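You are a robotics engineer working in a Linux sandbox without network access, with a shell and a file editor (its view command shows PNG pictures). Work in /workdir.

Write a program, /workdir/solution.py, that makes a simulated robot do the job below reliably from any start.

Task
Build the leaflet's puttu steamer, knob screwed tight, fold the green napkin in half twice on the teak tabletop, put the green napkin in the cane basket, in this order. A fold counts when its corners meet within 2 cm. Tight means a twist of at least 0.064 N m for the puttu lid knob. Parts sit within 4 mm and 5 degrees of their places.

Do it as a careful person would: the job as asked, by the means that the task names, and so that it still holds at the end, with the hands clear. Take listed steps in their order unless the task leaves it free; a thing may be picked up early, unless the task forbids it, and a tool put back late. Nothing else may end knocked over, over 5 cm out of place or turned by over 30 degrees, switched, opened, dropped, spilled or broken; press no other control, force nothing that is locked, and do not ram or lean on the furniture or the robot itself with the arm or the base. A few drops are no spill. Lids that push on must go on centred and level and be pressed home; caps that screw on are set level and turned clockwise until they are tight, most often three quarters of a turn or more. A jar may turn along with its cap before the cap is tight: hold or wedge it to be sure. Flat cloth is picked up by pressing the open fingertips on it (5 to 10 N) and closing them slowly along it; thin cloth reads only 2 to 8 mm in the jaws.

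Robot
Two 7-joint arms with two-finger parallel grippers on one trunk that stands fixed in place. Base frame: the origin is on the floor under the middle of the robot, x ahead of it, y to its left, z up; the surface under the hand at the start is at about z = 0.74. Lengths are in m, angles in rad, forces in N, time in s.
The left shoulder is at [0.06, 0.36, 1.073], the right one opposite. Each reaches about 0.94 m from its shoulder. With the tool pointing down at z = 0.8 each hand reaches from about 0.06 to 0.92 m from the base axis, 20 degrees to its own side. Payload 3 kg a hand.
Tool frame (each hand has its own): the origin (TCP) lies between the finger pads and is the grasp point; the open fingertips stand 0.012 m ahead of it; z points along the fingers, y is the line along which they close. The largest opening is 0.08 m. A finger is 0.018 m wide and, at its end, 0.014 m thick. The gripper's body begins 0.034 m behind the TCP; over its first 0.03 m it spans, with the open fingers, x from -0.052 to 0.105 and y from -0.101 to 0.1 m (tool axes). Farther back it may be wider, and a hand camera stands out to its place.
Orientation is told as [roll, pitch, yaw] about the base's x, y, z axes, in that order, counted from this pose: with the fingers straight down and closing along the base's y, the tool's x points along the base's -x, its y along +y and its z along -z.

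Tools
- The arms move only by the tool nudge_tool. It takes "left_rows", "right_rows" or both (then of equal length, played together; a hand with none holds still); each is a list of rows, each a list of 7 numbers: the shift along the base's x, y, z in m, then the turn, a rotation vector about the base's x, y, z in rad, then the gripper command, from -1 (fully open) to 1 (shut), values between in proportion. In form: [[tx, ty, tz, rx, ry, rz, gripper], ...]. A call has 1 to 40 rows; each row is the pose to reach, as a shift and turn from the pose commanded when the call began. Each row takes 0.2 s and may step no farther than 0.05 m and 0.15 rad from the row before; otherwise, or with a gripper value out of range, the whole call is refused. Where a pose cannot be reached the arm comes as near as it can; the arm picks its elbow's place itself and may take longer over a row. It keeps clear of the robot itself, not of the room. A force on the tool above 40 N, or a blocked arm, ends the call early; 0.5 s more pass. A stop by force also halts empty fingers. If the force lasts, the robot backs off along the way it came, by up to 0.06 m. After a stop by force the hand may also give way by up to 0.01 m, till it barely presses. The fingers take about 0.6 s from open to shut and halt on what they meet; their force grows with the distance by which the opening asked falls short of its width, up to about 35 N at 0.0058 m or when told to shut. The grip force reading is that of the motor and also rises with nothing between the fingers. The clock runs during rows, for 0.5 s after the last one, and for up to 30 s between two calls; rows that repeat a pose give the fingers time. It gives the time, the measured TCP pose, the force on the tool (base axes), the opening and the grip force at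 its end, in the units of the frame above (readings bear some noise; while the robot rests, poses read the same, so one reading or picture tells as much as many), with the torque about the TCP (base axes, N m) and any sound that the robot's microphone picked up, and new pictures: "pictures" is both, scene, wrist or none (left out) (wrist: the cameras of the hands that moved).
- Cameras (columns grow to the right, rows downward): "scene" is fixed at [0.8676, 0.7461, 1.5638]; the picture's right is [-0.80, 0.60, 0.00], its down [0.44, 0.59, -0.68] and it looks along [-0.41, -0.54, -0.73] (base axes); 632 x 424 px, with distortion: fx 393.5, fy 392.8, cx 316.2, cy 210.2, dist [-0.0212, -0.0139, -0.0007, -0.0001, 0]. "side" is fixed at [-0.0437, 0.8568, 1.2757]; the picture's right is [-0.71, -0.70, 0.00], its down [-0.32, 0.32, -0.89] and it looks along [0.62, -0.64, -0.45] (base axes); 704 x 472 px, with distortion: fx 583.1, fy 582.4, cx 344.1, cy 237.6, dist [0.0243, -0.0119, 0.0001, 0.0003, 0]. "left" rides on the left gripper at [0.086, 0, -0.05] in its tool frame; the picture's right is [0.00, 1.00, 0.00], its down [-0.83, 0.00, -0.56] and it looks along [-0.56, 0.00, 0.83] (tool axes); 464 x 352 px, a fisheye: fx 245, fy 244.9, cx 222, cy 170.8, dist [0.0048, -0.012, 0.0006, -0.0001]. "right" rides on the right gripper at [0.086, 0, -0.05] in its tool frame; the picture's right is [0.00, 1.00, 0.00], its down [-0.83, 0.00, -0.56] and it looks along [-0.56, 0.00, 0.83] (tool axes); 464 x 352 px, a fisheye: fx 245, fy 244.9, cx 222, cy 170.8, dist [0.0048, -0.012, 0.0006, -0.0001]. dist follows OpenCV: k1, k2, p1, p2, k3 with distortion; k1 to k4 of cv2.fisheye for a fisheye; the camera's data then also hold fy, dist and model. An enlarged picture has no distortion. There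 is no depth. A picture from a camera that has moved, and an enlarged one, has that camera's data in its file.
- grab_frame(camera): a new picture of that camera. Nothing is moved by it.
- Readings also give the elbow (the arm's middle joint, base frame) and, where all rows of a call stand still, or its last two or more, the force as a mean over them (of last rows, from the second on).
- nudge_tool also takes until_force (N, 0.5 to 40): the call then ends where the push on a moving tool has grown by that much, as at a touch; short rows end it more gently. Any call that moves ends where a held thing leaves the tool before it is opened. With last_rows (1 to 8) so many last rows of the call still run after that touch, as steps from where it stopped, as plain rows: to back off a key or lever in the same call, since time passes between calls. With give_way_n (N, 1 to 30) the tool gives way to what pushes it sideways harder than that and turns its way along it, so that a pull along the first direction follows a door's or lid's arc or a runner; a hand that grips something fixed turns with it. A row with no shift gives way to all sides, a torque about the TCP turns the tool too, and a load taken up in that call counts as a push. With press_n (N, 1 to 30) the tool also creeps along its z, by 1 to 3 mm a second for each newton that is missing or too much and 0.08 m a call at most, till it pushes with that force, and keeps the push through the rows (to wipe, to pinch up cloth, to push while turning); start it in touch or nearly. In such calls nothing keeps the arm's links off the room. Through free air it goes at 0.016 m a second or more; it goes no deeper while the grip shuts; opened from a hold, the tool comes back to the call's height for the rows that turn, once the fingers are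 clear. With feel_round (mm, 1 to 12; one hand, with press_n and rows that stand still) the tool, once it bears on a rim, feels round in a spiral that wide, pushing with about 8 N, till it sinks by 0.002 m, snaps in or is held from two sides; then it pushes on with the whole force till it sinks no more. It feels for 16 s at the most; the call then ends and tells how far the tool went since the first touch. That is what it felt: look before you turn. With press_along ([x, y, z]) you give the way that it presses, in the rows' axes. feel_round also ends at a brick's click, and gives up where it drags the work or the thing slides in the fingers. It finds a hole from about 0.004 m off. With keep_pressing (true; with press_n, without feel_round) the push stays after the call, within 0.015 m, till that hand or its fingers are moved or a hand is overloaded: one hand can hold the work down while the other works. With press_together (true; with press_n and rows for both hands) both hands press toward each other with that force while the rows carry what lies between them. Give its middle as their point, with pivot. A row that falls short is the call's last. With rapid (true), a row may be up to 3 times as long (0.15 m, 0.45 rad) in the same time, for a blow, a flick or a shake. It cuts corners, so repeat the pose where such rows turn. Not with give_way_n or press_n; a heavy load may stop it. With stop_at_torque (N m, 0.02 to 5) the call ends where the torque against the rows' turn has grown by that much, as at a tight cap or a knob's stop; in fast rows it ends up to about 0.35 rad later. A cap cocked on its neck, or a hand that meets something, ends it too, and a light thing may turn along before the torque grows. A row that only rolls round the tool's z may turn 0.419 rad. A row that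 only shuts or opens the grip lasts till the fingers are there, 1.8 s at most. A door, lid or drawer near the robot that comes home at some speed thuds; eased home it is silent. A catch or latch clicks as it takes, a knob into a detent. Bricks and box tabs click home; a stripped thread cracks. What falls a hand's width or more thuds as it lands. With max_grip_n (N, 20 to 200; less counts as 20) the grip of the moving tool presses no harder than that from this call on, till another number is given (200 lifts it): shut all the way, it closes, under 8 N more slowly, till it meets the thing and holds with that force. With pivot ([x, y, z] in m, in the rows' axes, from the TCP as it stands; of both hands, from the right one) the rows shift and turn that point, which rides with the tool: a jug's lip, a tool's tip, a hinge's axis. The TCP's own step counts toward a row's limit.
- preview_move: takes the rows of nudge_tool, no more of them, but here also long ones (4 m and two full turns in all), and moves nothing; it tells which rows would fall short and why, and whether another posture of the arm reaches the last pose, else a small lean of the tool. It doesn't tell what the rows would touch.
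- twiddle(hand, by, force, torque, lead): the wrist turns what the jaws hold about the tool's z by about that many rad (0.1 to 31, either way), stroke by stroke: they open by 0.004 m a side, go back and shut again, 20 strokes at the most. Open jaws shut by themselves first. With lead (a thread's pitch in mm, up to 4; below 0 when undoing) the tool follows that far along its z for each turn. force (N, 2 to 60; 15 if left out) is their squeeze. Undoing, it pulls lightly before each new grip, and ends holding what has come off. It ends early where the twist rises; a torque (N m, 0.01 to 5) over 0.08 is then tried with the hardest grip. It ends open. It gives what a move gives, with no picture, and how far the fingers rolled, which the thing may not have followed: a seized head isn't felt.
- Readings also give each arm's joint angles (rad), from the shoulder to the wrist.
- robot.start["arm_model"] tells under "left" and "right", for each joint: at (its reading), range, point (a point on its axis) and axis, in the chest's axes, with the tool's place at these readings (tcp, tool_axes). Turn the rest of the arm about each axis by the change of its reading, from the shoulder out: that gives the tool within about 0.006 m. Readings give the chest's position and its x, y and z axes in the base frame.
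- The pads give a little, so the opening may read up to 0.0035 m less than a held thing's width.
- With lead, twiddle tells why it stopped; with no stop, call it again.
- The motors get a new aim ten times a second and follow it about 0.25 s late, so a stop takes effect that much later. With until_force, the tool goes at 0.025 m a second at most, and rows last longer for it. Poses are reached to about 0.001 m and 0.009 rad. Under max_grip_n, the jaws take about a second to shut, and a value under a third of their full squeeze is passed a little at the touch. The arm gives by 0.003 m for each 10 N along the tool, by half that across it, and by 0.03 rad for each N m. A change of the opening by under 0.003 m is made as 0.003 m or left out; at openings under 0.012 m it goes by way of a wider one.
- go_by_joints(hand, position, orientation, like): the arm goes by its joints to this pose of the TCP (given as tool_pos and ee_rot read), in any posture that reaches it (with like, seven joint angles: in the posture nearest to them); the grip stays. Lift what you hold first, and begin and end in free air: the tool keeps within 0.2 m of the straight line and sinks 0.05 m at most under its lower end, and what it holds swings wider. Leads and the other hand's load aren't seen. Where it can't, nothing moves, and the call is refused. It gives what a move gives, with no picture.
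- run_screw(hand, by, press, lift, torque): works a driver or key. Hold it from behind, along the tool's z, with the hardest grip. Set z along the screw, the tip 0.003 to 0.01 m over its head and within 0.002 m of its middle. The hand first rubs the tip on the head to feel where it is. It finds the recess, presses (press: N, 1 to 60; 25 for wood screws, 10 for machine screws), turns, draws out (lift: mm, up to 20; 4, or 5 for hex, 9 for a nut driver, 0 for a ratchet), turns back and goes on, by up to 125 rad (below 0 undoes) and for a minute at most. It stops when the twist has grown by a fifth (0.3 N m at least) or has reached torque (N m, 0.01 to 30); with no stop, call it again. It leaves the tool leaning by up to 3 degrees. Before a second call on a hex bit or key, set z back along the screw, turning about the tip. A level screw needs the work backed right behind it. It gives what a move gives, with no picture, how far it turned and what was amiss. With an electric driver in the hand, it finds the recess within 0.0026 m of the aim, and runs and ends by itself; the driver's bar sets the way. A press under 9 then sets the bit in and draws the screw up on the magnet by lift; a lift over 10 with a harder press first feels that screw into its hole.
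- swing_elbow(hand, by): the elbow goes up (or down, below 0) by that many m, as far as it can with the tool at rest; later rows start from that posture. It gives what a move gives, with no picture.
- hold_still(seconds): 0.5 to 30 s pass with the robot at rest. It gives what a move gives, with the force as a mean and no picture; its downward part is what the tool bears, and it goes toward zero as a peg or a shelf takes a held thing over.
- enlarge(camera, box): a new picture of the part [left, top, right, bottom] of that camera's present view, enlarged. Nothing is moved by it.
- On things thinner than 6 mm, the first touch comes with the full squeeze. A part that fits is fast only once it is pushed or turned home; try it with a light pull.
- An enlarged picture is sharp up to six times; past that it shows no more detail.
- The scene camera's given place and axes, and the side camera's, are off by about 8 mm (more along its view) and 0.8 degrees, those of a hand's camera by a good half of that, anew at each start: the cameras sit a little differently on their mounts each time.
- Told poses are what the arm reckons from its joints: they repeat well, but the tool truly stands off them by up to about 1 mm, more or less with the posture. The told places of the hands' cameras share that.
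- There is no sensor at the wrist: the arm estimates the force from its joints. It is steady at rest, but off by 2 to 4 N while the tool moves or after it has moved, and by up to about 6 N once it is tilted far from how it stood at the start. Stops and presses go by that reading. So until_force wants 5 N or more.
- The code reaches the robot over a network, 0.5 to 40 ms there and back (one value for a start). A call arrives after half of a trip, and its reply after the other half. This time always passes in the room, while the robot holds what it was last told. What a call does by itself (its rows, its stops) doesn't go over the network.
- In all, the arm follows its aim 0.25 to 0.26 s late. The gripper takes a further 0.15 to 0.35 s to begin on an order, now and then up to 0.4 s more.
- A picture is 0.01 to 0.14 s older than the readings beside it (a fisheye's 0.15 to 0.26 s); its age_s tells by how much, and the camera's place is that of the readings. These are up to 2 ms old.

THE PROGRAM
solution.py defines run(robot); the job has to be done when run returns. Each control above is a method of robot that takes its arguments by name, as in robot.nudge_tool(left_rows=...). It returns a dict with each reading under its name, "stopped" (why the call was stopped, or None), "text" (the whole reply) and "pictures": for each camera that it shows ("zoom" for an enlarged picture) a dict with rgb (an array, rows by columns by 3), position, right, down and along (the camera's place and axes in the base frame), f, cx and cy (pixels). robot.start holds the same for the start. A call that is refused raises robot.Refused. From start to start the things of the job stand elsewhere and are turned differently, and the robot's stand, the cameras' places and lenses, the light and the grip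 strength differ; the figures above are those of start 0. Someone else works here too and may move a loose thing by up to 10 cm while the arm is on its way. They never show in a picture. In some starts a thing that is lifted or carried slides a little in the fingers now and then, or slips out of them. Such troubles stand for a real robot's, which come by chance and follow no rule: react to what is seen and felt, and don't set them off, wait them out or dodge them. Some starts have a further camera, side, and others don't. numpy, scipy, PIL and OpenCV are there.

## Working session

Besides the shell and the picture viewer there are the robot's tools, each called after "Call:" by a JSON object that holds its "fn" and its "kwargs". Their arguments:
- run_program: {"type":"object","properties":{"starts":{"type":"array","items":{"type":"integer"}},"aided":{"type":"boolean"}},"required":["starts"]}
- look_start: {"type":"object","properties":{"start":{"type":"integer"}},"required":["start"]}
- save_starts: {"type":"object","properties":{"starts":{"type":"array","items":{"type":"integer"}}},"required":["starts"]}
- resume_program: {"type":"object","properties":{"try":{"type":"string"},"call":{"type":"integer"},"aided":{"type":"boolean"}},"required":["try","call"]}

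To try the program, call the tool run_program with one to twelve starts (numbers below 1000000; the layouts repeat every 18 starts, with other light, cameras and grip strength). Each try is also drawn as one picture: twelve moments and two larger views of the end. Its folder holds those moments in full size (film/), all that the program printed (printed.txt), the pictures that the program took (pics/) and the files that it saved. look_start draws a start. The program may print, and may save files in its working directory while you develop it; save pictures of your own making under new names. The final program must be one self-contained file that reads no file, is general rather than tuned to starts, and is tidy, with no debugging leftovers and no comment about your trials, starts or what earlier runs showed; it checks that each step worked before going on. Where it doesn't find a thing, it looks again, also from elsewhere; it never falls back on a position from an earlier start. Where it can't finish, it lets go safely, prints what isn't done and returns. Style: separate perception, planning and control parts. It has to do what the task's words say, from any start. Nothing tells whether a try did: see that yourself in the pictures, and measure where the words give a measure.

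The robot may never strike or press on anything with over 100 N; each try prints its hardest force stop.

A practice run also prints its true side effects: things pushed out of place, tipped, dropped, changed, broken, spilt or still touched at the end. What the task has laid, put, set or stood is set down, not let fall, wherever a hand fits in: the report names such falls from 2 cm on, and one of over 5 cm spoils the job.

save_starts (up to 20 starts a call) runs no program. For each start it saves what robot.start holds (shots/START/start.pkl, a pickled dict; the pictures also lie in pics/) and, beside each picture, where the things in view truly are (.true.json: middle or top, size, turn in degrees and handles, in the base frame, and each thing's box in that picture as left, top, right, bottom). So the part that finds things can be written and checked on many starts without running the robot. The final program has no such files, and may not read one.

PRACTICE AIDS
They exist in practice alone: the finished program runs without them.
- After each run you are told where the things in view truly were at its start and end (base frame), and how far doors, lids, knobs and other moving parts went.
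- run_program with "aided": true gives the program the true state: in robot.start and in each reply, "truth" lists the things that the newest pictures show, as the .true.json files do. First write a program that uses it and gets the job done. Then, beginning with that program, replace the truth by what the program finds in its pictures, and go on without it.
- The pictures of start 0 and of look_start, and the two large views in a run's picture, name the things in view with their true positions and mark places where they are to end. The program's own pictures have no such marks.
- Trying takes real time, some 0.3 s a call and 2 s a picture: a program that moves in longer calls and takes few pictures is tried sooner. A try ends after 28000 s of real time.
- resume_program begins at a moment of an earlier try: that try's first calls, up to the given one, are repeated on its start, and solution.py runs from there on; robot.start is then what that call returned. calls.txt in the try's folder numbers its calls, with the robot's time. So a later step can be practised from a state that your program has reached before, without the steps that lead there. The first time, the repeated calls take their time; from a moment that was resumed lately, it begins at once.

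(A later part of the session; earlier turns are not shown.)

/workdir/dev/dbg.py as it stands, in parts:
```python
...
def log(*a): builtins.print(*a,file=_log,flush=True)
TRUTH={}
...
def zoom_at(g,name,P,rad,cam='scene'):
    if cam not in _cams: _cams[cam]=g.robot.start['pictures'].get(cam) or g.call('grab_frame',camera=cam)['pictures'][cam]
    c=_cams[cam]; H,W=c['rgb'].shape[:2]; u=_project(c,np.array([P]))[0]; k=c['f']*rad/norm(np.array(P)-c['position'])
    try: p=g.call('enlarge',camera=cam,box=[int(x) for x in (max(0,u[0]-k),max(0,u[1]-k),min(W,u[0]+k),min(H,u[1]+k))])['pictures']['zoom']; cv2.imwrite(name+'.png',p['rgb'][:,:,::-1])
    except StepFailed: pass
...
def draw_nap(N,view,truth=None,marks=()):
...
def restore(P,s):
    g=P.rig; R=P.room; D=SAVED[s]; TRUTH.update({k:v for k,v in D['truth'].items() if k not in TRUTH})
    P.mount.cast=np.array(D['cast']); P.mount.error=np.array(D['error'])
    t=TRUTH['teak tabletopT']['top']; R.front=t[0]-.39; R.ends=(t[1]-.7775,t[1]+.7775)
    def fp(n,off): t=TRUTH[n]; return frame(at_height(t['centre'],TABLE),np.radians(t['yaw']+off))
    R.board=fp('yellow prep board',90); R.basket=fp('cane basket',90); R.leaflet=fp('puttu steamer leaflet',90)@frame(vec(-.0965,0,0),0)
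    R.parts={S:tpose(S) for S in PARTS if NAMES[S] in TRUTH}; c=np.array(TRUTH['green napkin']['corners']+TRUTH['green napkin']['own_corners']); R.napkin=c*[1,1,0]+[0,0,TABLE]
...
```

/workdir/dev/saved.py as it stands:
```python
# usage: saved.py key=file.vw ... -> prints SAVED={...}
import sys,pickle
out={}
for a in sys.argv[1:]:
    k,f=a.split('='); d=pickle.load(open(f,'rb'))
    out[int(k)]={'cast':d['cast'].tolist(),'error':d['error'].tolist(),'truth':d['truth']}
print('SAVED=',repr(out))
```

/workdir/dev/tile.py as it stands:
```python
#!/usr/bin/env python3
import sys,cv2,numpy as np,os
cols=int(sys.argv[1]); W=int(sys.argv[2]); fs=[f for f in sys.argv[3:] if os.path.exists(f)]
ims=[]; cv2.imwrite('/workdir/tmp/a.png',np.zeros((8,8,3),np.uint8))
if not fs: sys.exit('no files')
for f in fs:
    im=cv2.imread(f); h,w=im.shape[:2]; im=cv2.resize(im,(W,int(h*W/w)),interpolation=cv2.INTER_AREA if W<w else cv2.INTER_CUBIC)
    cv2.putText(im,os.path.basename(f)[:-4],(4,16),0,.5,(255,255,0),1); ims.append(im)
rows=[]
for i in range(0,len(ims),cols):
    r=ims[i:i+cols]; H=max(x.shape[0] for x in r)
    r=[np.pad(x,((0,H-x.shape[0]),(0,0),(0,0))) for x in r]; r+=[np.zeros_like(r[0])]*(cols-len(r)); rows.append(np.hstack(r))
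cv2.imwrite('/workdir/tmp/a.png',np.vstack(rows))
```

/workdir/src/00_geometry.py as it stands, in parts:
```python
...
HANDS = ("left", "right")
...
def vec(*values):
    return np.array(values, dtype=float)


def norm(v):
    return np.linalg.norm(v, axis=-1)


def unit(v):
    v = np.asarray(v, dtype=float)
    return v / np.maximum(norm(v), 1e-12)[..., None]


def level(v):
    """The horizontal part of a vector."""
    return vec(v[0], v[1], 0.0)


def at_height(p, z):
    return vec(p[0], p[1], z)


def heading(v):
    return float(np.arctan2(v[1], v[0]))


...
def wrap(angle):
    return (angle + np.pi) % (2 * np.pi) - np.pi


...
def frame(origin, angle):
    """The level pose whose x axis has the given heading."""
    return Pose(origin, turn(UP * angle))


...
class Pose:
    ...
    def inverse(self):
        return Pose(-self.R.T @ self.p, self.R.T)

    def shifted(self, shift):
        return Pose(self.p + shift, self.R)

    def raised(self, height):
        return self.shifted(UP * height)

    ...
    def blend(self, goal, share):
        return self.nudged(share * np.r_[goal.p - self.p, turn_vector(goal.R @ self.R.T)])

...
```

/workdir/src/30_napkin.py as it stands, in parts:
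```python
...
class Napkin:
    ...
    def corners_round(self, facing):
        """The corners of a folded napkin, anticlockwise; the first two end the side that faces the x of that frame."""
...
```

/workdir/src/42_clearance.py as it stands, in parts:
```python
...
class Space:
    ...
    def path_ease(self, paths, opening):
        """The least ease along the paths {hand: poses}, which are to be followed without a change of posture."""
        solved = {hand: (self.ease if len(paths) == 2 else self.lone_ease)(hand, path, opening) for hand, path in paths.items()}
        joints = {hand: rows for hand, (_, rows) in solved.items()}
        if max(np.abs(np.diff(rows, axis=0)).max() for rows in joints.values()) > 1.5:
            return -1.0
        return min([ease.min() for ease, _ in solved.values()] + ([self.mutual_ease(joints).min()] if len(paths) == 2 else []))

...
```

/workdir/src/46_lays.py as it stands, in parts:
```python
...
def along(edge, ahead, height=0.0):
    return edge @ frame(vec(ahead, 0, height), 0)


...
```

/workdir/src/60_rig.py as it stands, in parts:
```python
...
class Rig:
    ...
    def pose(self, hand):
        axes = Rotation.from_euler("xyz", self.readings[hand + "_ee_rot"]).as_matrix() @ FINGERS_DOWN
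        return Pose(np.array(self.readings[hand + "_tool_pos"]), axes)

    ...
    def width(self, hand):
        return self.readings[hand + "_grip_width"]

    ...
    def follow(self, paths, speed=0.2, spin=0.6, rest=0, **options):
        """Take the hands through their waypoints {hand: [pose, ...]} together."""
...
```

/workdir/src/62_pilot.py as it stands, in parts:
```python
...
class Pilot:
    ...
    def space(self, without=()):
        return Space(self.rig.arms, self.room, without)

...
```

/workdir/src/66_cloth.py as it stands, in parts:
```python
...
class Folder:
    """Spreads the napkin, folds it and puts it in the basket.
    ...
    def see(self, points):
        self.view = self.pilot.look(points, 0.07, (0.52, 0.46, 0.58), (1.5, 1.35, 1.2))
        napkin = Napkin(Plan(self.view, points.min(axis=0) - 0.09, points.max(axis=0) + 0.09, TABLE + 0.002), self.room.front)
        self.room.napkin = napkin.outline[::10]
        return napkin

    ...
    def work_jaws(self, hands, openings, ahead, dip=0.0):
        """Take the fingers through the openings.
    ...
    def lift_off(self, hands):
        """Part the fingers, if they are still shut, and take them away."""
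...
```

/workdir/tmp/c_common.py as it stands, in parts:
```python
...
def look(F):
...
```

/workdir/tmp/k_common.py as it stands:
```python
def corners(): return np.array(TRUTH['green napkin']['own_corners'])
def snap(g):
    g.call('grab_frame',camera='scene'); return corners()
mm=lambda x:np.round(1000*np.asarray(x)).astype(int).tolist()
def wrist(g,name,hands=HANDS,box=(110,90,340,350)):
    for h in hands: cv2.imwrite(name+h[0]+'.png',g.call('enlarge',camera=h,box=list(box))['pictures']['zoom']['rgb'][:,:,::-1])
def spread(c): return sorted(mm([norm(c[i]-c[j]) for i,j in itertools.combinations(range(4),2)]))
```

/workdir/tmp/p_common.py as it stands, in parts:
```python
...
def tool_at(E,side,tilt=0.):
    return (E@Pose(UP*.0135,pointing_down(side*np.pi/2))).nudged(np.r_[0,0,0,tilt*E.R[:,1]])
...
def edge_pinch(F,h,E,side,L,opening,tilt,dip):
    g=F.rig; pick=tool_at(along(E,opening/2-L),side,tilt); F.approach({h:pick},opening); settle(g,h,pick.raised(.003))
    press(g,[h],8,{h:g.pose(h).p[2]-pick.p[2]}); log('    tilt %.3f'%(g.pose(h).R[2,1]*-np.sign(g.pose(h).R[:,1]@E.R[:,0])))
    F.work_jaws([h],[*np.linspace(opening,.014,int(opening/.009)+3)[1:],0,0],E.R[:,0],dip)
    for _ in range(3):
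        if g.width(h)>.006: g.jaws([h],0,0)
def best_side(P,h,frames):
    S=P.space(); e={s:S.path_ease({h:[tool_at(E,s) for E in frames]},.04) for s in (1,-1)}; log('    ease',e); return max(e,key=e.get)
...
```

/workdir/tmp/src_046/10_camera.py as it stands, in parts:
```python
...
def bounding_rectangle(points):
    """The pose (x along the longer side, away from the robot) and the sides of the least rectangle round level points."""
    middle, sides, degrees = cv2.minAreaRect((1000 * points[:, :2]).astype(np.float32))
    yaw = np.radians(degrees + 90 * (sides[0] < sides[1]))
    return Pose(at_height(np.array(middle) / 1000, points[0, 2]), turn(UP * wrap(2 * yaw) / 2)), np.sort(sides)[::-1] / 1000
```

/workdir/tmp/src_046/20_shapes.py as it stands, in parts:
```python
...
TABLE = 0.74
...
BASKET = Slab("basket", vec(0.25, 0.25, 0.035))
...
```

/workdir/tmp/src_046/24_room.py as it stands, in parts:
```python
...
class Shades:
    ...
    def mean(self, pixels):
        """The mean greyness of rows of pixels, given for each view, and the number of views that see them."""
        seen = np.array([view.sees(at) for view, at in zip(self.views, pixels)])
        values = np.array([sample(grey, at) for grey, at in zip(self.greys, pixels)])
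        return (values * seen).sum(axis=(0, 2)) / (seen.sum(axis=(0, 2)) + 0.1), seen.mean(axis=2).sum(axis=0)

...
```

```bash
cd /workdir; cat dev/dbg.py dev/exp.sh; cat tmp/saved.py | cut -c1-200 | head -20
cat > tmp/e_k5.py <<'EOF'
L=.036; INSET=.09; TOP=.045
def lowfold(a,b,top):
    D=norm(b.p-a.p); pts=[(.002,.015),(.012,.03),(.035,top),(.07,top),(D/2,top),(D-.075,top),(D-.03,min(top,.035)),(D-.005,.02),(D,.005)]
    return [a.blend(b,s/D).raised(z) for s,z in pts]
@guarded
def run(P):
    restore(P,145); g=P.rig; R=P.room; F=Folder(P); c=snap(g); h='left'
    order=list(np.argsort(-c[:,0])); far=c[order[:2]].mean(0); near=c[order[2:]].mean(0); u=unit(level(far-near))
    A=frame(at_height(far,TABLE),heading(u))@frame(vec(0,-INSET,0),0); B=frame(at_height(near,TABLE),heading(u))@frame(vec(0,-INSET,0),0)
    E0=frame(at_height(near,TABLE),heading(u))
    def st(tag,E=None,pic=None):
        c=snap(g); E=E or Pose(at_height(c[order[3]],TABLE),E0.R); q=(E.inverse()@c)[order]
        log(tag,'x',mm(q[:,0]),'y',mm(q[:,1]),'z',mm(q[:,2]),'worst',spread(c)[-1],'| at',mm(E.inverse()@g.pose(h).p),'w %.1f'%(1000*g.width(h)),'#%d'%g.ncall)
        if pic: zoom_at(g,pic,g.pose(h).p-[0,0,.03],.15)
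    st('start',E0); way=lowfold(along(A,-L),along(B,L-.002),TOP); s=best_side(P,h,[A]+way)
    edge_pinch(F,h,A,s,L,.045,.04,.015); st('shut',E0,'s0')
    g.follow({h:[tool_at(E,s) for E in way[:4]]},speed=.08,go_on=True); st('up',E0,'s1')
    g.follow({h:[tool_at(E,s) for E in way[4:6]]},speed=.1,go_on=True); st('late',E0,'s2')
    g.follow({h:[tool_at(E,s) for E in way[6:]]},speed=.06,rest=1,go_on=True); st('placed',E0)
    F.work_jaws([h],(.014,.022,.031,.04,.04),-u); g.follow({h:[g.pose(h).shifted(-u*.04)]},speed=.04); st('swept',E0)
    g.follow({h:[g.pose(h).raised(.05)]},speed=.1); st('off',E0)
    R.napkin=E0@np.array([(0,0,0),(.18,0,0),(.18,-.18,0),(0,-.18,0)]); g.opening[h]=.08; N=F.look(); cv2.imwrite('s3.png',draw_nap(N,F.view,TRUTH)); log('rect',bounding_rectangle(N.outline)[1],'#%d'%g.ncall)
    K=N.corners_round(frame(np.zeros(3),heading(u)))[2]; K=at_height(K,TABLE); out=unit(level(K-N.middle)); h='right'
    E=frame(K,heading(out)); Lc=.045; best=None
    for h in HANDS:
      for q in range(4):
        mid=frame(at_height(R.basket.p,TABLE),heading(R.basket.R[:,0])+np.pi/4+q*np.pi/2); sweep=wrap(heading(mid.R[:,0])-heading(out))
        up=[along(E,-Lc,.02),along(E,-Lc-.02,.1),along(E,-.13,.27)]; top=along(mid,-.2,.27)
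        way=up+[frame(up[-1].p+k*(top.p-up[-1].p),heading(out)+k*sweep) for k in (.25,.5,.75,1)]+[along(mid,-.12,.2),along(mid,0,.11),along(mid,.07,.045),along(mid,.09,.014)]
        for s in (1,-1):
            e=P.space().path_ease({h:[tool_at(w,s) for w in [E]+way]},.04); log('   ',h,q,s,round(e,2),round(sweep,2)); e=min(e,.5)-.1*abs(sweep)
            if best is None or e>best[0]: best=(e,h,s,way)
    _,h,s,way=best
    edge_pinch(F,h,E,s,Lc,.055,.04,.015); st('shut')
    g.follow({h:[tool_at(E,s) for E in way[:7]]},speed=.12,rest=2,go_on=True); st('hang'); zoom_at(g,'s4',g.pose(h).p-[0,0,.12],.2)
    g.follow({h:[tool_at(E,s) for E in way[7:]]},speed=.1,rest=1,go_on=True); st('in')
    ahead=way[-1].R[:,0]; F.work_jaws([h],(.014,.022,.031,.036,.036),ahead); st('open')
    F.lift_off([h]); st('off'); R.napkin=R.basket@BASKET.corners*[1,1,1]; N=F.see(R.napkin); cv2.imwrite('s5.png',F.view.rgb[:,:,::-1])
EOF
cat tmp/saved.py tmp/k_common.py tmp/p_common.py tmp/e_k5.py | dev/exp.sh
```

```text
import builtins, pickle, time, json, os, sys, traceback
_trace=open('trace.txt','w')
np.set_printoptions(precision=4,suppress=True,linewidth=170)
_log=open('log.txt','w'); T0=time.time()
def log(*a): builtins.print(*a,file=_log,flush=True)
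TRUTH={}
_call=Rig.call
def _note(r):
    for t in r.get('truth') or []: TRUTH[t['name']+('T' if 'top' in t else '')]=t
def call(s,control,**k):
    r=_call(s,control,**k); _note(r); s.ncall=getattr(s,'ncall',0)+1
    odd=[l for l in r['text'].split('\n') if not l.startswith(('time','left_','right_','chest','left joints allow','right joints allow','taken','stops so far')) and 'cx and cy' not in l]
    if odd: log('  #%d t=%s'%(s.ncall,s.readings['time']),control,' | '.join(odd)[:400])
    R=s.readings; hs=[h for h in HANDS if h+'_rows' in k or k.get('hand')==h] or ['left']
    builtins.print('#%d t=%s %s'%(s.ncall,R['time'],control),sys._getframe(1).f_code.co_name,'<'.join(f.name for f in traceback.extract_stack()[-7:-2][::-1]),{a:(len(b) if a.endswith('rows') else b) for a,b in k.items() if a not in('like','position','orientation','box')},*['%s p %s r %s w %s gf %s F %s T %s'%(h[0],R[h+'_tool_pos'],R[h+'_ee_rot'],R[h+'_grip_width'],R[h+'_grasp_force'],R[h+'_wrist_force'],R[h+'_wrist_torque']) for h in hs],r['stopped'] or '',file=_trace,flush=True)
    return r
Rig.call=call
def state(g,h,tag=''):
    r=g.readings; log(tag,h,'#%d'%g.ncall,'t',r['time'],'real %.0f'%(time.time()-T0),'p',g.pose(h).p,'rot',r[h+'_ee_rot'],'F',g.force(h),'w',g.width(h),'gf',r[h+'_grasp_force'],'q',np.round(g.joints(h),2))
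def keep(name,v):
    v=pickle.loads(pickle.dumps({k:(x.p,x.R) if isinstance(x,Pose) else x for k,x in vars(v).items() if k not in('raw_colours','hidden','mount')}|{'error':v.mount.error,'cast':v.mount.cast,'truth':dict(TRUTH)}))
    pickle.dump(v,open(name+'.vw','wb'))
def _project(c,P):
    A=np.array([c['right'],c['down'],c['along']]); q=(np.array(P)-c['position'])@A.T
    return np.stack([c['cx']+c['f']*q[:,0]/q[:,2],c['cy']+c['f']*q[:,1]/q[:,2]],1)
_cams={}
def zoom_at(g,name,P,rad,cam='scene'):
    if cam not in _cams: _cams[cam]=g.robot.start['pictures'].get(cam) or g.call('grab_frame',camera=cam)['pictures'][cam]
    c=_cams[cam]; H,W=c['rgb'].shape[:2]; u=_project(c,np.array([P]))[0]; k=c['f']*rad/norm(np.array(P)-c['position'])
    try: p=g.call('enlarge',camera=cam,box=[int(x) for x in (max(0,u[0]-k),max(0,u[1]-k),min(W,u[0]+k),min(H,u[1]+k))])['pictures']['zoom']; cv2.imwrite(name+'.png',p['rgb'][:,:,::-1])
    except StepFailed: pass
def guarded(f):
    def run(robot):
        import traceback
        P=Pilot(robot); P.rig.ncall=0; _note(robot.start)
        try: f(P)
        except Exception: log(traceback.format_exc())
        log('end t %s real %.0f'%(P.rig.readings['time'],time.time()-T0))
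    return run
NAMES={POT:'puttu pot',NOZZLE:'steam nozzle',CUP:'puttu cup',SIEVE:'sieve disc',LID:'puttu cup lid',KNOB:'puttu lid knob'}
def tpose(S):
    t=TRUTH[NAMES[S]]; R=turn(UP*np.radians(t['yaw'])); c=np.array(t['centre'])
    return Pose(c-R@[.0245 if S is CUP else 0,0,S.height/2],R)
def tlog(tag,*Ss):
    for S in Ss:
        t=TRUTH[NAMES[S]]; log(' ',tag,S.name,'foot',tpose(S).p,'yaw',t['yaw'],'tilt',t['tilt'])
def cd(tag):
    if 'green napkin' not in TRUTH: return
    c=np.array(TRUTH['green napkin']['own_corners']); log(tag,'dist',{f'{i}{j}':round(1000*norm(c[i]-c[j])) for i,j in itertools.combinations(range(4),2)},c.tolist())
    return c
def draw_nap(N,view,truth=None,marks=()):
    P=N.plan; im=sample(view.rgb,view.project(P.grid))[:,:,::-1].copy(); I=lambda p:tuple(np.round(P.cells(np.array(p))).astype(int))
    for p,h in zip(N.outline,N.hem):
        cv2.circle(im,I(p),1,(255,80,0) if h>.3 else (0,0,0),-1)
    for t in N.tips:
        if t.likeness>.3: cv2.putText(im,'%.2f'%t.likeness,I(t.p-.025*t.inward-[0,.02,0]),0,.7,(0,255,255),2)

    if truth and 'green napkin' in truth:
      for i,c in enumerate(truth['green napkin']['own_corners']): cv2.circle(im,I(c),4,(0,0,255),-1); cv2.putText(im,'%d:%d'%(i,round(c[2]*1000-741)),I(np.array(c)+[.022,.004,0]),0,.6,(80,80,255),2)
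    for m in marks: cv2.drawMarker(im,I(m),(255,255,0),0,22,2)
    cv2.putText(im,'%.2f'%N.share,(5,im.shape[0]-8),0,.8,(255,255,255),2)
    return im[::-1,::-1] if 0 else im
def restore(P,s):
    g=P.rig; R=P.room; D=SAVED[s]; TRUTH.update({k:v for k,v in D['truth'].items() if k not in TRUTH})
    P.mount.cast=np.array(D['cast']); P.mount.error=np.array(D['error'])
    t=TRUTH['teak tabletopT']['top']; R.front=t[0]-.39; R.ends=(t[1]-.7775,t[1]+.7775)
    def fp(n,off): t=TRUTH[n]; return frame(at_height(t['centre'],TABLE),np.radians(t['yaw']+off))
    R.board=fp('yellow prep board',90); R.basket=fp('cane basket',90); R.leaflet=fp('puttu steamer leaflet',90)@frame(vec(-.0965,0,0),0)
    R.parts={S:tpose(S) for S in PARTS if NAMES[S] in TRUTH}; c=np.array(TRUTH['green napkin']['corners']+TRUTH['green napkin']['own_corners']); R.napkin=c*[1,1,0]+[0,0,TABLE]
def closeup(P,name,p,d=.2,el=.5,r=.06,yaws=ALL_ROUND):
    try: v=P.look(np.array([p]),r,(d,d+.04),(el,el+.15,el+.3),yaws); cv2.imwrite(name+'.png',v.rgb[:,:,::-1])
    except StepFailed as e: log('closeup',name,e)
#!/bin/bash
# solution.py = all sources + debug helpers + experiment from stdin
cd /workdir; cat src/*.py dev/dbg.py - > solution.py; python3 -m py_compile solution.py
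SAVED= {145: {'cast': [0.0, -0.020885477066040048, 0.05243494033813477], 'error': [-0.0017254254526783645, 0.0018318639197334719, -0.0010790709863763139, -0.0008588536566998629, 0.002046597193849114, 
```

Call:
{"fn": "resume_program", "kwargs": {"try": "046_start145", "call": 98, "aided": true}}

```text
start 145: the program ran to its end; ended at 244 s after 51 calls; force stops 0; side effects: none; picture: runs/055_start145/film.png
truly, at the start (base frame, m): puttu pot middle [0.554, 0.429, 0.799], turned -33.0 degrees; steam nozzle middle [0.418, 0.459, 0.772], turned 89.0 degrees; sieve disc middle [0.722, 0.517, 0.761], turned 92.0 degrees; puttu cup lid middle [0.609, 0.65, 0.77], turned -153.0 degrees; puttu cup middle [0.465, 0.613, 0.781], turned 179.0 degrees; puttu lid knob middle [0.409, 0.549, 0.759], turned 89.0 degrees; green napkin middle [0.589, 0.264, 0.764], its own corners [[0.602, 0.25, 0.742], [0.609, 0.36, 0.741], [0.546, 0.336, 0.743], [0.598, 0.119, 0.747]], 18% lying open; teak tabletop top [0.735, 0.203, 0.74], turned -90.0 degrees; cane basket top [0.511, -0.165, 0.745], turned -77.0 degrees; cane basket middle [0.511, -0.165, 0.757], turned -77.0 degrees; yellow prep board middle [0.544, 0.537, 0.745], turned -91.0 degrees
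truly, at the end (base frame, m): puttu pot middle [0.442, 0.844, 0.789], turned -26.0 degrees; steam nozzle middle [0.418, 0.459, 0.772], turned 89.0 degrees; sieve disc middle [0.722, 0.517, 0.761], turned 92.0 degrees; puttu cup lid middle [0.609, 0.65, 0.77], turned -153.0 degrees; puttu cup middle [0.465, 0.613, 0.781], turned 179.0 degrees; puttu lid knob middle [0.409, 0.549, 0.759], turned 89.0 degrees; green napkin middle [0.583, -0.164, 0.758], its own corners [[0.659, -0.136, 0.746], [0.424, -0.107, 0.755], [0.425, -0.12, 0.762], [0.659, -0.137, 0.745]], 31% lying open; teak tabletop top [0.735, 0.203, 0.74], turned -90.0 degrees; cane basket top [0.511, -0.165, 0.745], turned -77.0 degrees; cane basket middle [0.511, -0.165, 0.757], turned -77.0 degrees
```

```bash
cd /workdir; cat runs/055_start145/log.txt; python dev/tile.py 3 480 runs/055_start145/s{0,1,2,3,4,5}.png
```

```text
start x [352, 353, 2, -2] y [4, -4, 3, -3] z [6, 3, 4, 1] worst 355 | at [160, -94, 444] w 80.0 #2
    ease {1: np.float64(0.4014986216505846), -1: np.float64(1.0)}
    press 2 [7.2] [13.2]
    tilt 0.033
shut x [355, 352, 4, -1] y [-21, -26, 4, -2] z [4, 3, 2, 1] worst 357 | at [317, -91, 13] w 3.0 #10
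up x [308, 290, 4, -1] y [-63, -83, 4, -2] z [38, 6, 2, 1] worst 318 | at [245, -90, 55] w 2.0 #14
late x [174, 155, 4, -1] y [-77, -90, 4, -2] z [42, 14, 2, 1] worst 195 | at [110, -89, 58] w 2.0 #17
placed x [90, 87, 3, -1] y [-80, -89, 4, -2] z [13, 10, 4, 1] worst 126 | at [35, -91, 23] w 2.0 #20
swept x [40, 76, 2, -3] y [-66, -90, 5, -1] z [48, 7, 3, 1] worst 121 | at [-27, -90, 19] w 40.3 #23
off x [45, 76, 2, -3] y [-71, -90, 5, -1] z [43, 7, 3, 1] worst 121 | at [-27, -90, 69] w 40.3 #25
rect [0.1879 0.1706] #30
    left 0 1 -2.81 -1.36
    left 0 -1 -2.81 -1.36
    left 1 1 -0.72 0.21
    left 1 -1 -0.72 0.21
    left 2 1 1.0 1.78
    left 2 -1 -1.0 1.78
    left 3 1 -1.0 -2.93
    left 3 -1 1.0 -2.93
    right 0 1 1.0 -1.36
    right 0 -1 1.0 -1.36
    right 1 1 -1.0 0.21
    right 1 -1 1.0 0.21
    right 2 1 -1.0 1.78
    right 2 -1 1.0 1.78
    right 3 1 1.0 -2.93
    right 3 -1 -1.0 -2.93
    press 1 [5.4] [13.6]
    tilt 0.030
shut x [31, 50, 6, 0] y [-44, -61, 6, 0] z [36, 7, 2, 1] worst 80 | at [4, 5, 14] w 2.0 #37
hang x [-10, -10, 5, 0] y [151, 150, 8, 0] z [5, 4, 269, 267] worst 303 | at [4, 5, 280] w 2.0 #39
in x [228, 228, 4, 0] y [-11, -12, 8, 0] z [7, 5, 16, 15] worst 229 | at [3, 5, 28] w 2.0 #42
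open x [236, 236, -1, 0] y [-15, -16, 13, 0] z [6, 5, 14, 21] worst 239 | at [-4, 11, 28] w 36.0 #44
off x [234, 234, -1, 0] y [-14, -15, 13, 0] z [6, 5, 15, 22] worst 237 | at [-27, -22, 157] w 79.8 #47
end t 244.0 real 255
```

View /workdir/tmp/a.png

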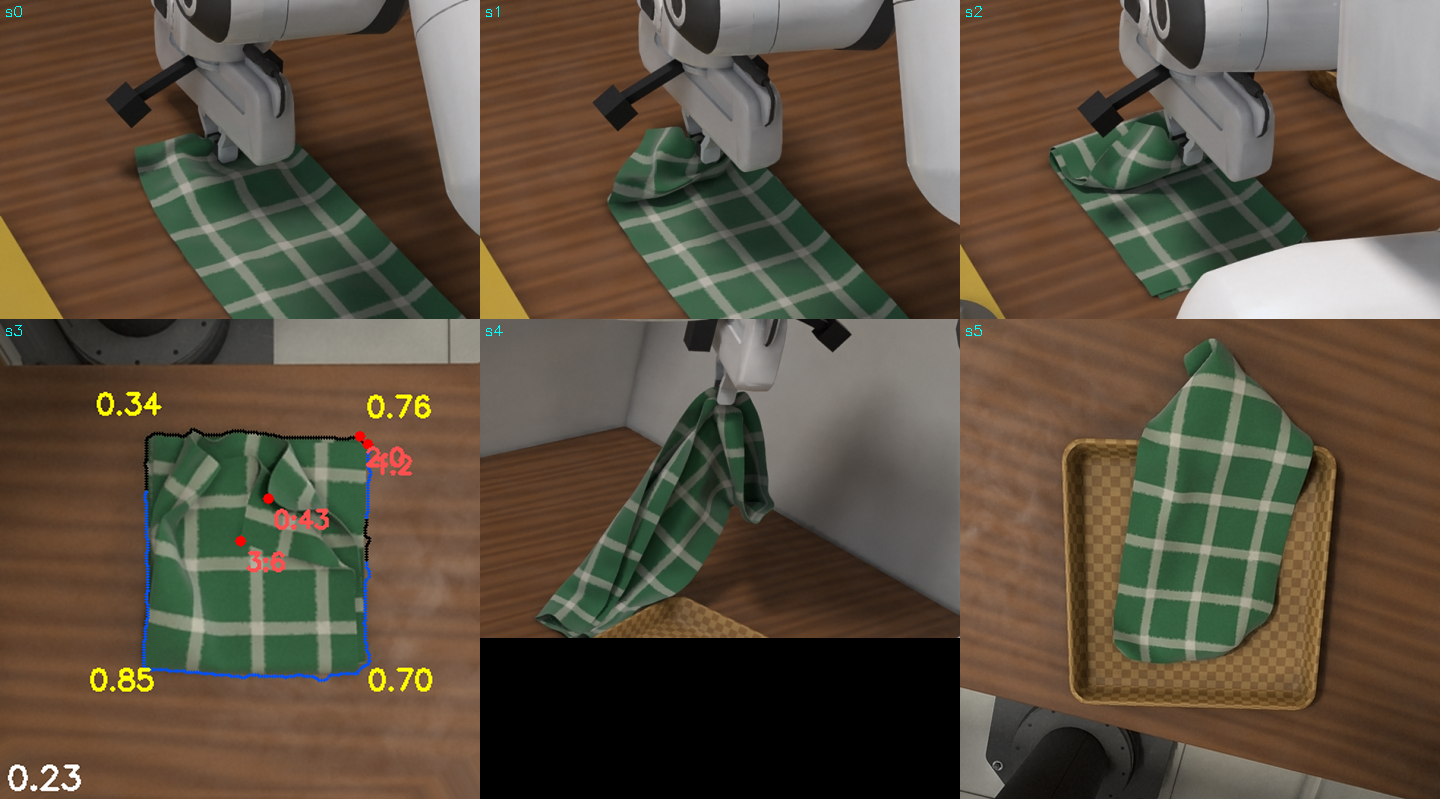

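```bash
cd /workdir; f(){ grep -A$3 "^#$2 " runs/053_start$1/trace.txt | sed -E 's/nudge_tool play //; s/<[a-z_<0-9]*//; s/\{[^}]*\}//; s/ gf [0-9.-]*//g' | cut -c1-330; echo; }; f 162 184 5; f 163 183 4; f 177 184 4; f 179 212 6
```

```text
#184 t=288.4 bear_down  l p [0.421, 0.1358, 0.7534] r [0.016, 0.002, -1.831] w 0.0447 F [-1.4, 0.8, 4.4] T [-0.16, -0.11, 0.08] r p [0.382, -0.0067, 0.7532] r [-0.028, -0.002, 1.316] w 0.0447 F [-0.4, 0.8, 4.0] T [0.05, 0.05, 0.03] 
#185 t=289.2 bear_down  l p [0.4211, 0.1359, 0.7532] r [0.023, 0.0, -1.831] w 0.0447 F [-0.1, -1.0, 7.1] T [-0.06, 0.02, 0.11] r p [0.3821, -0.0065, 0.7532] r [-0.028, -0.002, 1.316] w 0.0449 F [-0.6, 0.2, 5.1] T [0.02, 0.04, 0.0] 
#186 t=289.9 bear_down  l p [0.4211, 0.1359, 0.7533] r [0.023, 0.0, -1.831] w 0.0447 F [0.0, -0.8, 6.8] T [-0.04, 0.07, 0.12] r p [0.3821, -0.0064, 0.7532] r [-0.03, -0.003, 1.318] w 0.0449 F [-0.9, -1.2, 8.2] T [-0.01, 0.16, 0.04] 
#187 t=290.6 bear_down  l p [0.4211, 0.1358, 0.7532] r [0.023, 0.0, -1.831] w 0.0447 F [-1.9, 1.5, 10.3] T [-0.04, 0.06, 0.09] r p [0.3821, -0.0064, 0.7532] r [-0.03, -0.003, 1.318] w 0.0449 F [-1.0, -0.8, 7.8] T [-0.02, 0.17, 0.04] 
#188 t=291.9 work_jaws  l p [0.4273, 0.1343, 0.7534] r [0.033, 0.0, -1.833] w 0.0212 F [-0.5, 0.1, 5.9] T [-0.17, -0.08, 0.03] r p [0.3878, -0.0069, 0.7537] r [-0.04, -0.003, 1.314] w 0.0215 F [1.1, 2.1, -0.8] T [-0.1, 0.22, -0.02] stopped in row 5 (left hand): the force on the tool passed its limit at 40 N (the readings are fro
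#189 t=297.6 jaws  l p [0.4272, 0.1334, 0.7534] r [0.037, 0.002, -1.833] w 0.0032 F [0.8, -1.0, 4.4] T [-0.15, 0.02, 0.02] r p [0.3877, -0.0069, 0.7539] r [-0.042, -0.005, 1.314] w 0.0038 F [1.2, 1.8, 1.0] T [-0.16, 0.17, -0.08] 

#183 t=306.3 bear_down  l p [0.4382, 0.2798, 0.7553] r [0.043, -0.201, -1.553] w 0.0445 F [-1.1, -0.8, 7.4] T [0.04, 0.19, 0.18] r p [0.4433, 0.1482, 0.7541] r [-0.021, -0.204, 1.602] w 0.0445 F [-1.6, -1.9, 6.0] T [-0.03, -0.14, 0.09] 
#184 t=307.0 bear_down  l p [0.4382, 0.2797, 0.7553] r [0.042, -0.199, -1.553] w 0.0445 F [-1.0, -0.4, 10.3] T [0.08, 0.29, 0.19] r p [0.4433, 0.1482, 0.7541] r [-0.023, -0.204, 1.602] w 0.0445 F [1.0, -1.8, 5.7] T [0.06, 0.08, 0.12] 
#185 t=307.8 bear_down  l p [0.4382, 0.2797, 0.7553] r [0.042, -0.199, -1.553] w 0.0445 F [-1.0, -0.4, 10.3] T [0.08, 0.32, 0.16] r p [0.4432, 0.1482, 0.7541] r [-0.023, -0.204, 1.6] w 0.0445 F [1.0, -1.8, 5.9] T [0.04, 0.08, 0.12] 
#186 t=309.0 work_jaws  l p [0.4421, 0.2808, 0.7553] r [0.049, -0.194, -1.548] w 0.0255 F [-2.3, 0.4, 7.2] T [0.2, 0.02, 0.07] r p [0.4449, 0.1486, 0.7543] r [-0.029, -0.203, 1.608] w 0.027 F [-0.6, -1.3, 1.1] T [0.11, -0.05, 0.11] stopped in row 4 (left hand): the force on the tool passed its limit at 40 N (the readings are fro
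#187 t=314.8 jaws  l p [0.4423, 0.2803, 0.7555] r [0.051, -0.194, -1.55] w 0.003 F [0.0, -0.6, 5.1] T [-0.01, 0.02, 0.24] r p [0.4448, 0.1492, 0.7549] r [-0.031, -0.204, 1.609] w 0.0023 F [-1.0, -0.9, 2.2] T [0.26, -0.09, 0.1] 

#184 t=291.1 bear_down  l p [0.3626, 0.2877, 0.7538] r [0.021, -0.002, -1.583] w 0.045 F [-3.9, 0.7, 5.4] T [0.05, -0.28, -0.17] r p [0.361, 0.1393, 0.7538] r [0.014, -0.009, 1.555] w 0.045 F [2.0, -0.2, 6.2] T [0.01, 0.06, -0.09] 
#185 t=291.9 bear_down  l p [0.3623, 0.2873, 0.7536] r [0.028, -0.002, -1.583] w 0.045 F [-4.4, 0.8, 6.0] T [-0.03, -0.32, -0.16] r p [0.361, 0.1394, 0.7538] r [0.014, -0.009, 1.555] w 0.045 F [1.7, -0.9, 6.7] T [0.02, 0.02, -0.09] 
#186 t=292.6 bear_down  l p [0.3624, 0.2872, 0.7536] r [0.028, 0.0, -1.583] w 0.0447 F [-0.6, 1.6, 11.3] T [-0.05, -0.15, 0.1] r p [0.3608, 0.1393, 0.7538] r [0.014, -0.009, 1.555] w 0.045 F [1.3, 0.5, 5.0] T [-0.03, -0.08, -0.07] 
#187 t=293.2 bear_down  l p [0.3628, 0.2877, 0.754] r [0.028, 0.0, -1.583] w 0.045 F [-2.3, 0.6, 0.4] T [-0.04, -0.05, 0.09] r p [0.3612, 0.139, 0.7538] r [0.011, -0.009, 1.553] w 0.045 F [1.6, 0.5, 0.0] T [-0.12, 0.26, -0.11] stopped in row 1 (left hand): the force on the tool passed its limit at 40 N (the readings are from aft
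#188 t=296.0 work_jaws  l p [0.3849, 0.2871, 0.754] r [0.068, 0.0, -1.582] w 0.0045 F [-4.2, 0.7, 5.0] T [0.04, -0.28, 0.07] r p [0.383, 0.1394, 0.7542] r [-0.022, -0.012, 1.555] w 0.0027 F [0.6, 0.2, 0.6] T [0.14, 0.09, -0.06] 

#212 t=359.9 bear_down  l p [0.3019, 0.1443, 0.7549] r [0.024, -0.101, -1.265] w 0.0446 F [1.2, 0.5, 2.3] T [0.06, -0.06, -0.01] r p [0.3421, 0.0199, 0.7538] r [-0.017, -0.1, 1.874] w 0.0449 F [-0.8, -0.5, 6.5] T [-0.02, -0.35, 0.03] 
#213 t=360.7 bear_down  l p [0.3018, 0.1444, 0.7546] r [0.019, -0.103, -1.265] w 0.0446 F [-0.3, -0.2, 3.7] T [0.02, -0.3, -0.17] r p [0.342, 0.0198, 0.7538] r [-0.017, -0.1, 1.874] w 0.0447 F [1.7, 0.8, 5.5] T [0.0, -0.22, 0.11] 
#214 t=361.3 bear_down  l p [0.3024, 0.1446, 0.7553] r [0.023, -0.103, -1.267] w 0.0446 F [1.5, -0.6, 3.7] T [0.0, -0.03, -0.06] r p [0.3423, 0.0195, 0.7539] r [-0.018, -0.098, 1.874] w 0.0449 F [1.3, 0.0, 2.9] T [-0.05, -0.06, 0.1] stopped in row 1 (left hand): the force on the tool passed its limit at 40 N (the readings are fr
#215 t=361.9 bear_down  l p [0.3016, 0.1446, 0.754] r [0.023, -0.099, -1.267] w 0.0446 F [-0.6, 1.5, 4.4] T [-0.26, -0.13, -0.12] r p [0.3418, 0.0198, 0.7539] r [-0.017, -0.099, 1.874] w 0.0449 F [0.5, 1.0, 0.6] T [-0.11, -0.07, 0.02] stopped in row 1 (left hand): the force on the tool passed its limit at 40 N (the readings are 
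#216 t=362.6 bear_down  l p [0.3017, 0.1447, 0.7541] r [0.018, -0.103, -1.267] w 0.0446 F [-0.8, 1.2, 5.0] T [-0.24, -0.16, -0.1] r p [0.3421, 0.0198, 0.7539] r [-0.01, -0.096, 1.874] w 0.0449 F [-0.4, 1.1, 3.3] T [-0.05, -0.2, 0.04] 
#217 t=364.7 work_jaws  l p [0.315, 0.1486, 0.7547] r [0.04, -0.101, -1.271] w 0.0064 F [0.3, -0.7, 3.6] T [0.11, -0.09, -0.19] r p [0.3539, 0.0237, 0.7543] r [-0.032, -0.1, 1.88] w 0.0042 F [-0.8, -0.5, 1.0] T [0.15, -0.21, 0.1] stopped in row 8 (left hand): the arm was blocked (arm near the other arm); the commanded pose is no
#218 t=365.6 jaws  l p [0.3152, 0.1491, 0.7548] r [0.038, -0.103, -1.271] w 0.0075 F [0.5, -0.9, 2.6] T [0.1, -0.07, -0.14] r p [0.3541, 0.024, 0.7543] r [-0.032, -0.098, 1.88] w 0.0042 F [-1.2, -0.1, 1.4] T [-0.01, -0.21, 0.1] 
```

```bash
cd /workdir; for d in runs/053_* runs/046_*; do grep -B1 -A4 "PLAN fold" $d/log.txt | grep -v "^  #\|^--\|turnover\|edge\|PRINT" | cut -c1-175 | head -4 | sed "s/^/${d:10} /"; done
```

```text
tart162 LOOK n03 share 0.93 folds 0 1 d [334, 347, 347, 349, 484, 489] rect [0.356 0.353] sheet 0:s8/d11/z3 1:s5/d6/z0 2:s5/d5/z5 3:s11/d10/z4 #95 t 179.1 real 562
tart162  PLAN fold span 0.315 pick -7 end [0.2866 0.0929] ang 75 sweep 82 run 0.28 {'left': 1, 'right': -1}
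tart162   pinch [0.002, 0.002] z [0.6, 0.4] #110
tart162 LOOK n04 share 0.49 folds 1 1 d [8, 11, 342, 347, 348, 353] rect [0.355 0.185]  #132 t 230.7 real 719
tart163 LOOK n04 share 0.89 folds 0 1 d [320, 342, 346, 355, 478, 485] rect [0.353 0.342] sheet 0:s12/d15/z7 1:s5/d4/z0 2:s3/d1/z0 3:s13/d12/z0 #134 t 234.9 real 705
tart163  PLAN fold span 0.311 pick -11 end [0.265  0.1509] ang -90 sweep -79 run 0.28 {'left': 1, 'right': -1}
tart163   pinch [0.0019, 0.0023] z [0.6, 0.1] #149
tart163 LOOK n05 share 0.48 folds 1 1 d [12, 33, 349, 350, 355, 358] rect [0.36  0.179]  #169 t 291.4 real 888
tart164 LOOK n03 share 0.93 folds 0 1 d [332, 345, 347, 348, 483, 487] rect [0.355 0.353] sheet 0:s7/d5/z0 1:s6/d2/z0 2:s10/d10/z6 3:s10/d15/z1 #103 t 175.9 real 525
tart164  PLAN fold span 0.313 pick -15 end [0.267  0.0187] ang -68 sweep -53 run 0.28 {'left': 1, 'right': -1}
tart164   pinch [0.0018, 0.0018] z [0.0, -0.1] #118
tart164 LOOK n04 share 0.49 folds 1 1 d [5, 10, 353, 355, 355, 356] rect [0.357 0.182]  #138 t 228.2 real 687
tart166 LOOK n04 share 0.92 folds 0 1 d [325, 332, 354, 356, 479, 486] rect [0.358 0.355] sheet 0:s12/d13/z0 1:s6/d15/z0 2:s12/d12/z3 3:s16/d13/z1 #126 t 230.7 real 689
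tart166  PLAN fold span 0.313 pick -3 end [0.2866 0.1329] ang 75 sweep 78 run 0.28 {'left': 1, 'right': -1}
tart166   pinch [0.002, 0.002] z [0.8, 0.2] #136
tart166 LOOK n05 share 0.52 folds 1 1 d [27, 29, 349, 350, 351, 353] rect [0.357 0.193]  #156 t 277.9 real 846
tart169 LOOK n08 share 0.95 folds 0 1 d [327, 328, 342, 347, 462, 487] rect [0.365 0.356] sheet 0:s8/d13/z13 1:s16/d30/z12 2:s8/d26/z7 3:s5/d5/z-5 #267 t 479.1 real 1558
tart169  PLAN fold span 0.317 pick -81 end [0.2309 0.1633] ang -83 sweep -1 run 0.28 {'left': 1, 'right': -1}
tart169   pinch [0.0026, 0.002] z [0.8, 1.5] #283
tart169 LOOK n09 share 0.48 folds 1 1 d [33, 39, 335, 337, 347, 352] rect [0.359 0.181]  #303 t 533.0 real 1702
tart177 LOOK n03 share 0.93 folds 0 1 d [338, 342, 348, 349, 475, 497] rect [0.356 0.355] sheet 0:s9/d12/z7 1:s8/d8/z0 2:s4/d2/z0 3:s14/d17/z0 #97 t 180.6 real 553
tart177  PLAN fold span 0.318 pick -81 end [0.28   0.1419] ang -90 sweep -9 run 0.28 {'left': 1, 'right': -1}
tart177   pinch [0.002, 0.002] z [1.1, 0.4] #108
tart177 LOOK n04 share 0.50 folds 1 1 d [8, 14, 338, 344, 347, 353] rect [0.362 0.192]  #128 t 232.3 real 719
tart179 LOOK n06 share 0.91 folds 0 1 d [337, 337, 346, 350, 481, 488] rect [0.356 0.347] sheet 0:s5/d4/z1 1:s7/d3/z0 2:s11/d11/z0 3:s13/d15/z0 #169 t 296.3 real 863
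tart179  PLAN fold span 0.315 pick -85 end [0.2566 0.0676] ang -75 sweep 10 run 0.28 {'left': 1, 'right': -1}
tart179   pinch [0.002, 0.002] z [0.7, 0.4] #180
tart179 LOOK n07 share 0.49 folds 1 1 d [9, 16, 344, 349, 352, 358] rect [0.36  0.182]  #200 t 346.0 real 1004
tart144 LOOK n04 share 0.94 folds 0 1 d [339, 345, 350, 350, 484, 495] rect [0.358 0.353] sheet 0:s6/d9/z3 1:s7/d7/z2 2:s3/d6/z4 3:s5/d6/z2 #87 t 187.1 real 546
tart144  PLAN fold span 0.317 pick -7 end [ 0.3135 -0.0294] ang -53 sweep -45 run 0.27 {'left': 1, 'right': -1}
tart144    order [2 1 3 0] x [-180, -174, 170, 175] y [-172, 173, -167, 173] splay 0.2
tart144     down dx [0, 1, 0, 0] dy [0, 0, 0, 0] | l w 65.1 z 0.8 F 6.7 T 0.13 | r w 65.1 z 0.5 F 7.1 T 0.17
tart145 LOOK n03 share 0.95 folds 0 1 d [339, 342, 347, 353, 485, 492] rect [0.357 0.353] sheet 0:s5/d7/z4 1:s10/d9/z0 2:s10/d9/z0 3:s9/d8/z0 #67 t 144.2 real 356
tart145  PLAN fold span 0.320 pick -89 end [0.235  0.1348] ang -90 sweep -1 run 0.27 {'left': 1, 'right': -1}
tart145    order [1 0 2 3] x [-170, -172, 169, 171] y [-174, 173, -183, 170] splay 0.2
tart145     down dx [0, -1, 0, 0] dy [0, 0, 0, 0] | l w 65.0 z 0.3 F 7.2 T 0.11 | r w 64.5 z 0.7 F 8.0 T -0.25
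tart147 LOOK n04 share 0.93 folds 0 1 d [330, 347, 350, 351, 484, 490] rect [0.354 0.352] sheet 0:s8/d8/z4 1:s10/d9/z2 2:s4/d4/z0 3:s10/d8/z0 #88 t 195.5 real 614
tart147  PLAN fold span 0.315 pick -90 end [ 0.2955 -0.0074] ang -68 sweep 22 run 0.27 {'left': 1, 'right': -1}
tart147    order [2 1 3 0] x [-180, -165, 171, 165] y [-172, 178, -172, 175] splay 0.2
tart147     down dx [0, 0, 0, 1] dy [0, 0, 0, 0] | l w 65.0 z 0.6 F 6.6 T 0.07 | r w 64.8 z 0.9 F 3.5 T -0.27
tart148 LOOK n08 share 0.94 folds 0 1 d [336, 339, 348, 353, 486, 487] rect [0.355 0.352] sheet 0:s5/d2/z0 1:s5/d2/z0 2:s12/d21/z16 3:s7/d9/z10 #162 t 362.6 real 1132
tart148  PLAN fold span 0.317 pick -6 end [0.2487 0.0611] ang -22 sweep -16 run 0.27 {'left': 1, 'right': -1}
tart148    order [3 0 2 1] x [-170, -178, 169, 175] y [-172, 177, -163, 172] splay 0.2
tart148     down dx [0, 0, 0, -1] dy [0, -1, -3, 0] | l w 64.9 z 1.5 F 5.8 T -0.04 | r w 64.8 z 0.8 F 7.3 T -0.08
tart153 LOOK n07 share 0.92 folds 0 1 d [336, 343, 343, 349, 481, 489] rect [0.355 0.349] sheet 0:s8/d7/z4 1:s3/d2/z4 2:s9/d7/z0 3:s12/d14/z2 #146 t 323.1 real 972
tart153  PLAN fold span 0.314 pick -89 end [0.2304 0.1345] ang -83 sweep 6 run 0.27 {'left': 1, 'right': -1}
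tart153    order [1 2 0 3] x [-176, -170, 173, 166] y [-167, 176, -172, 171] splay 0.2
tart153     down dx [0, 0, 0, 0] dy [0, 0, 0, 0] | l w 64.5 z 0.2 F 7.1 T 0.19 | r w 64.5 z 0.4 F 7.0 T 0.59
tart154 LOOK n05 share 0.92 folds 0 1 d [330, 332, 344, 347, 477, 478] rect [0.358 0.347] sheet 0:s11/d9/z0 1:s15/d20/z0 2:s7/d14/z16 3:s7/d3/z0 #112 t 259.6 real 734
tart154  PLAN fold span 0.317 pick -9 end [0.267  0.1831] ang -15 sweep -6 run 0.27 {'left': 1, 'right': -1}
tart154    order [3 2 0 1] x [-176, -167, 171, 165] y [-174, 169, -169, 160] splay 0.2
tart154     down dx [0, 0, 0, 0] dy [0, 0, 0, 0] | l w 65.2 z 0.6 F 5.4 T 0.16 | r w 65.2 z 1.1 F 5.8 T -0.00
tart156 LOOK n07 share 0.91 folds 0 1 d [330, 332, 339, 344, 473, 478] rect [0.356 0.347] sheet 0:s11/d14/z10 1:s6/d10/z14 2:s7/d7/z0 3:s13/d15/z0 #141 t 320.6 real 1061
tart156  PLAN fold span 0.312 pick -89 end [ 0.3456 -0.0316] ang -75 sweep 14 run 0.27 {'left': 1, 'right': -1}
tart156    order [2 1 3 0] x [-174, -165, 165, 167] y [-170, 174, -165, 165] splay 0.2
tart156     down dx [3, 0, -4, 0] dy [-4, 1, -5, 0] | l w 65.0 z 0.6 F 6.6 T -0.10 | r w 64.8 z 0.7 F 8.9 T 0.12
tart160 LOOK n04 share 0.94 folds 0 1 d [321, 337, 342, 350, 468, 486] rect [0.355 0.354] sheet 0:s6/d10/z4 1:s14/d32/z0 2:s10/d14/z12 3:s8/d1/z0 #87 t 193.7 real 525
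tart160  PLAN fold span 0.320 pick -15 end [0.282  0.0846] ang -15 sweep 0 run 0.27 {'left': 1, 'right': -1}
tart160    order [2 1 3 0] x [-173, -155, 176, 182] y [-164, 157, -174, 168] splay 0.2
tart160     down dx [0, 0, 0, 0] dy [0, 0, 0, 0] | l w 65.1 z -1.4 F 7.9 T 0.37 | r w 64.9 z -0.1 F 6.1 T 0.03
tart161 LOOK n05 share 0.94 folds 0 1 d [336, 338, 344, 350, 477, 489] rect [0.356 0.35 ] sheet 0:s14/d17/z20 1:s5/d3/z0 2:s10/d8/z2 3:s13/d13/z0 #105 t 230.6 real 692
tart161  PLAN fold span 0.319 pick -83 end [0.25   0.0681] ang -90 sweep -7 run 0.27 {'left': -1, 'right': 1}
tart161    order [1 0 2 3] x [-177, -166, 173, 169] y [-174, 163, -172, 172] splay 0.2
tart161     down dx [1, 1, 0, -10] dy [0, 0, 0, 2] | l w 65.0 z 0.6 F 1.1 T -0.00 | r w 64.7 z 0.9 F 1.4 T -0.04
```

```bash
cd /workdir; python dev/tile.py 4 400 runs/053_start163/n0{4,5}.png runs/053_start166/n0{4,5}.png runs/053_start169/n0{8,9}.png runs/053_start177/n0{3,4}.png runs/053_start179/n0{6,7}.png runs/053_start162/n0{3,4}.png
```

```text
(no output)
```

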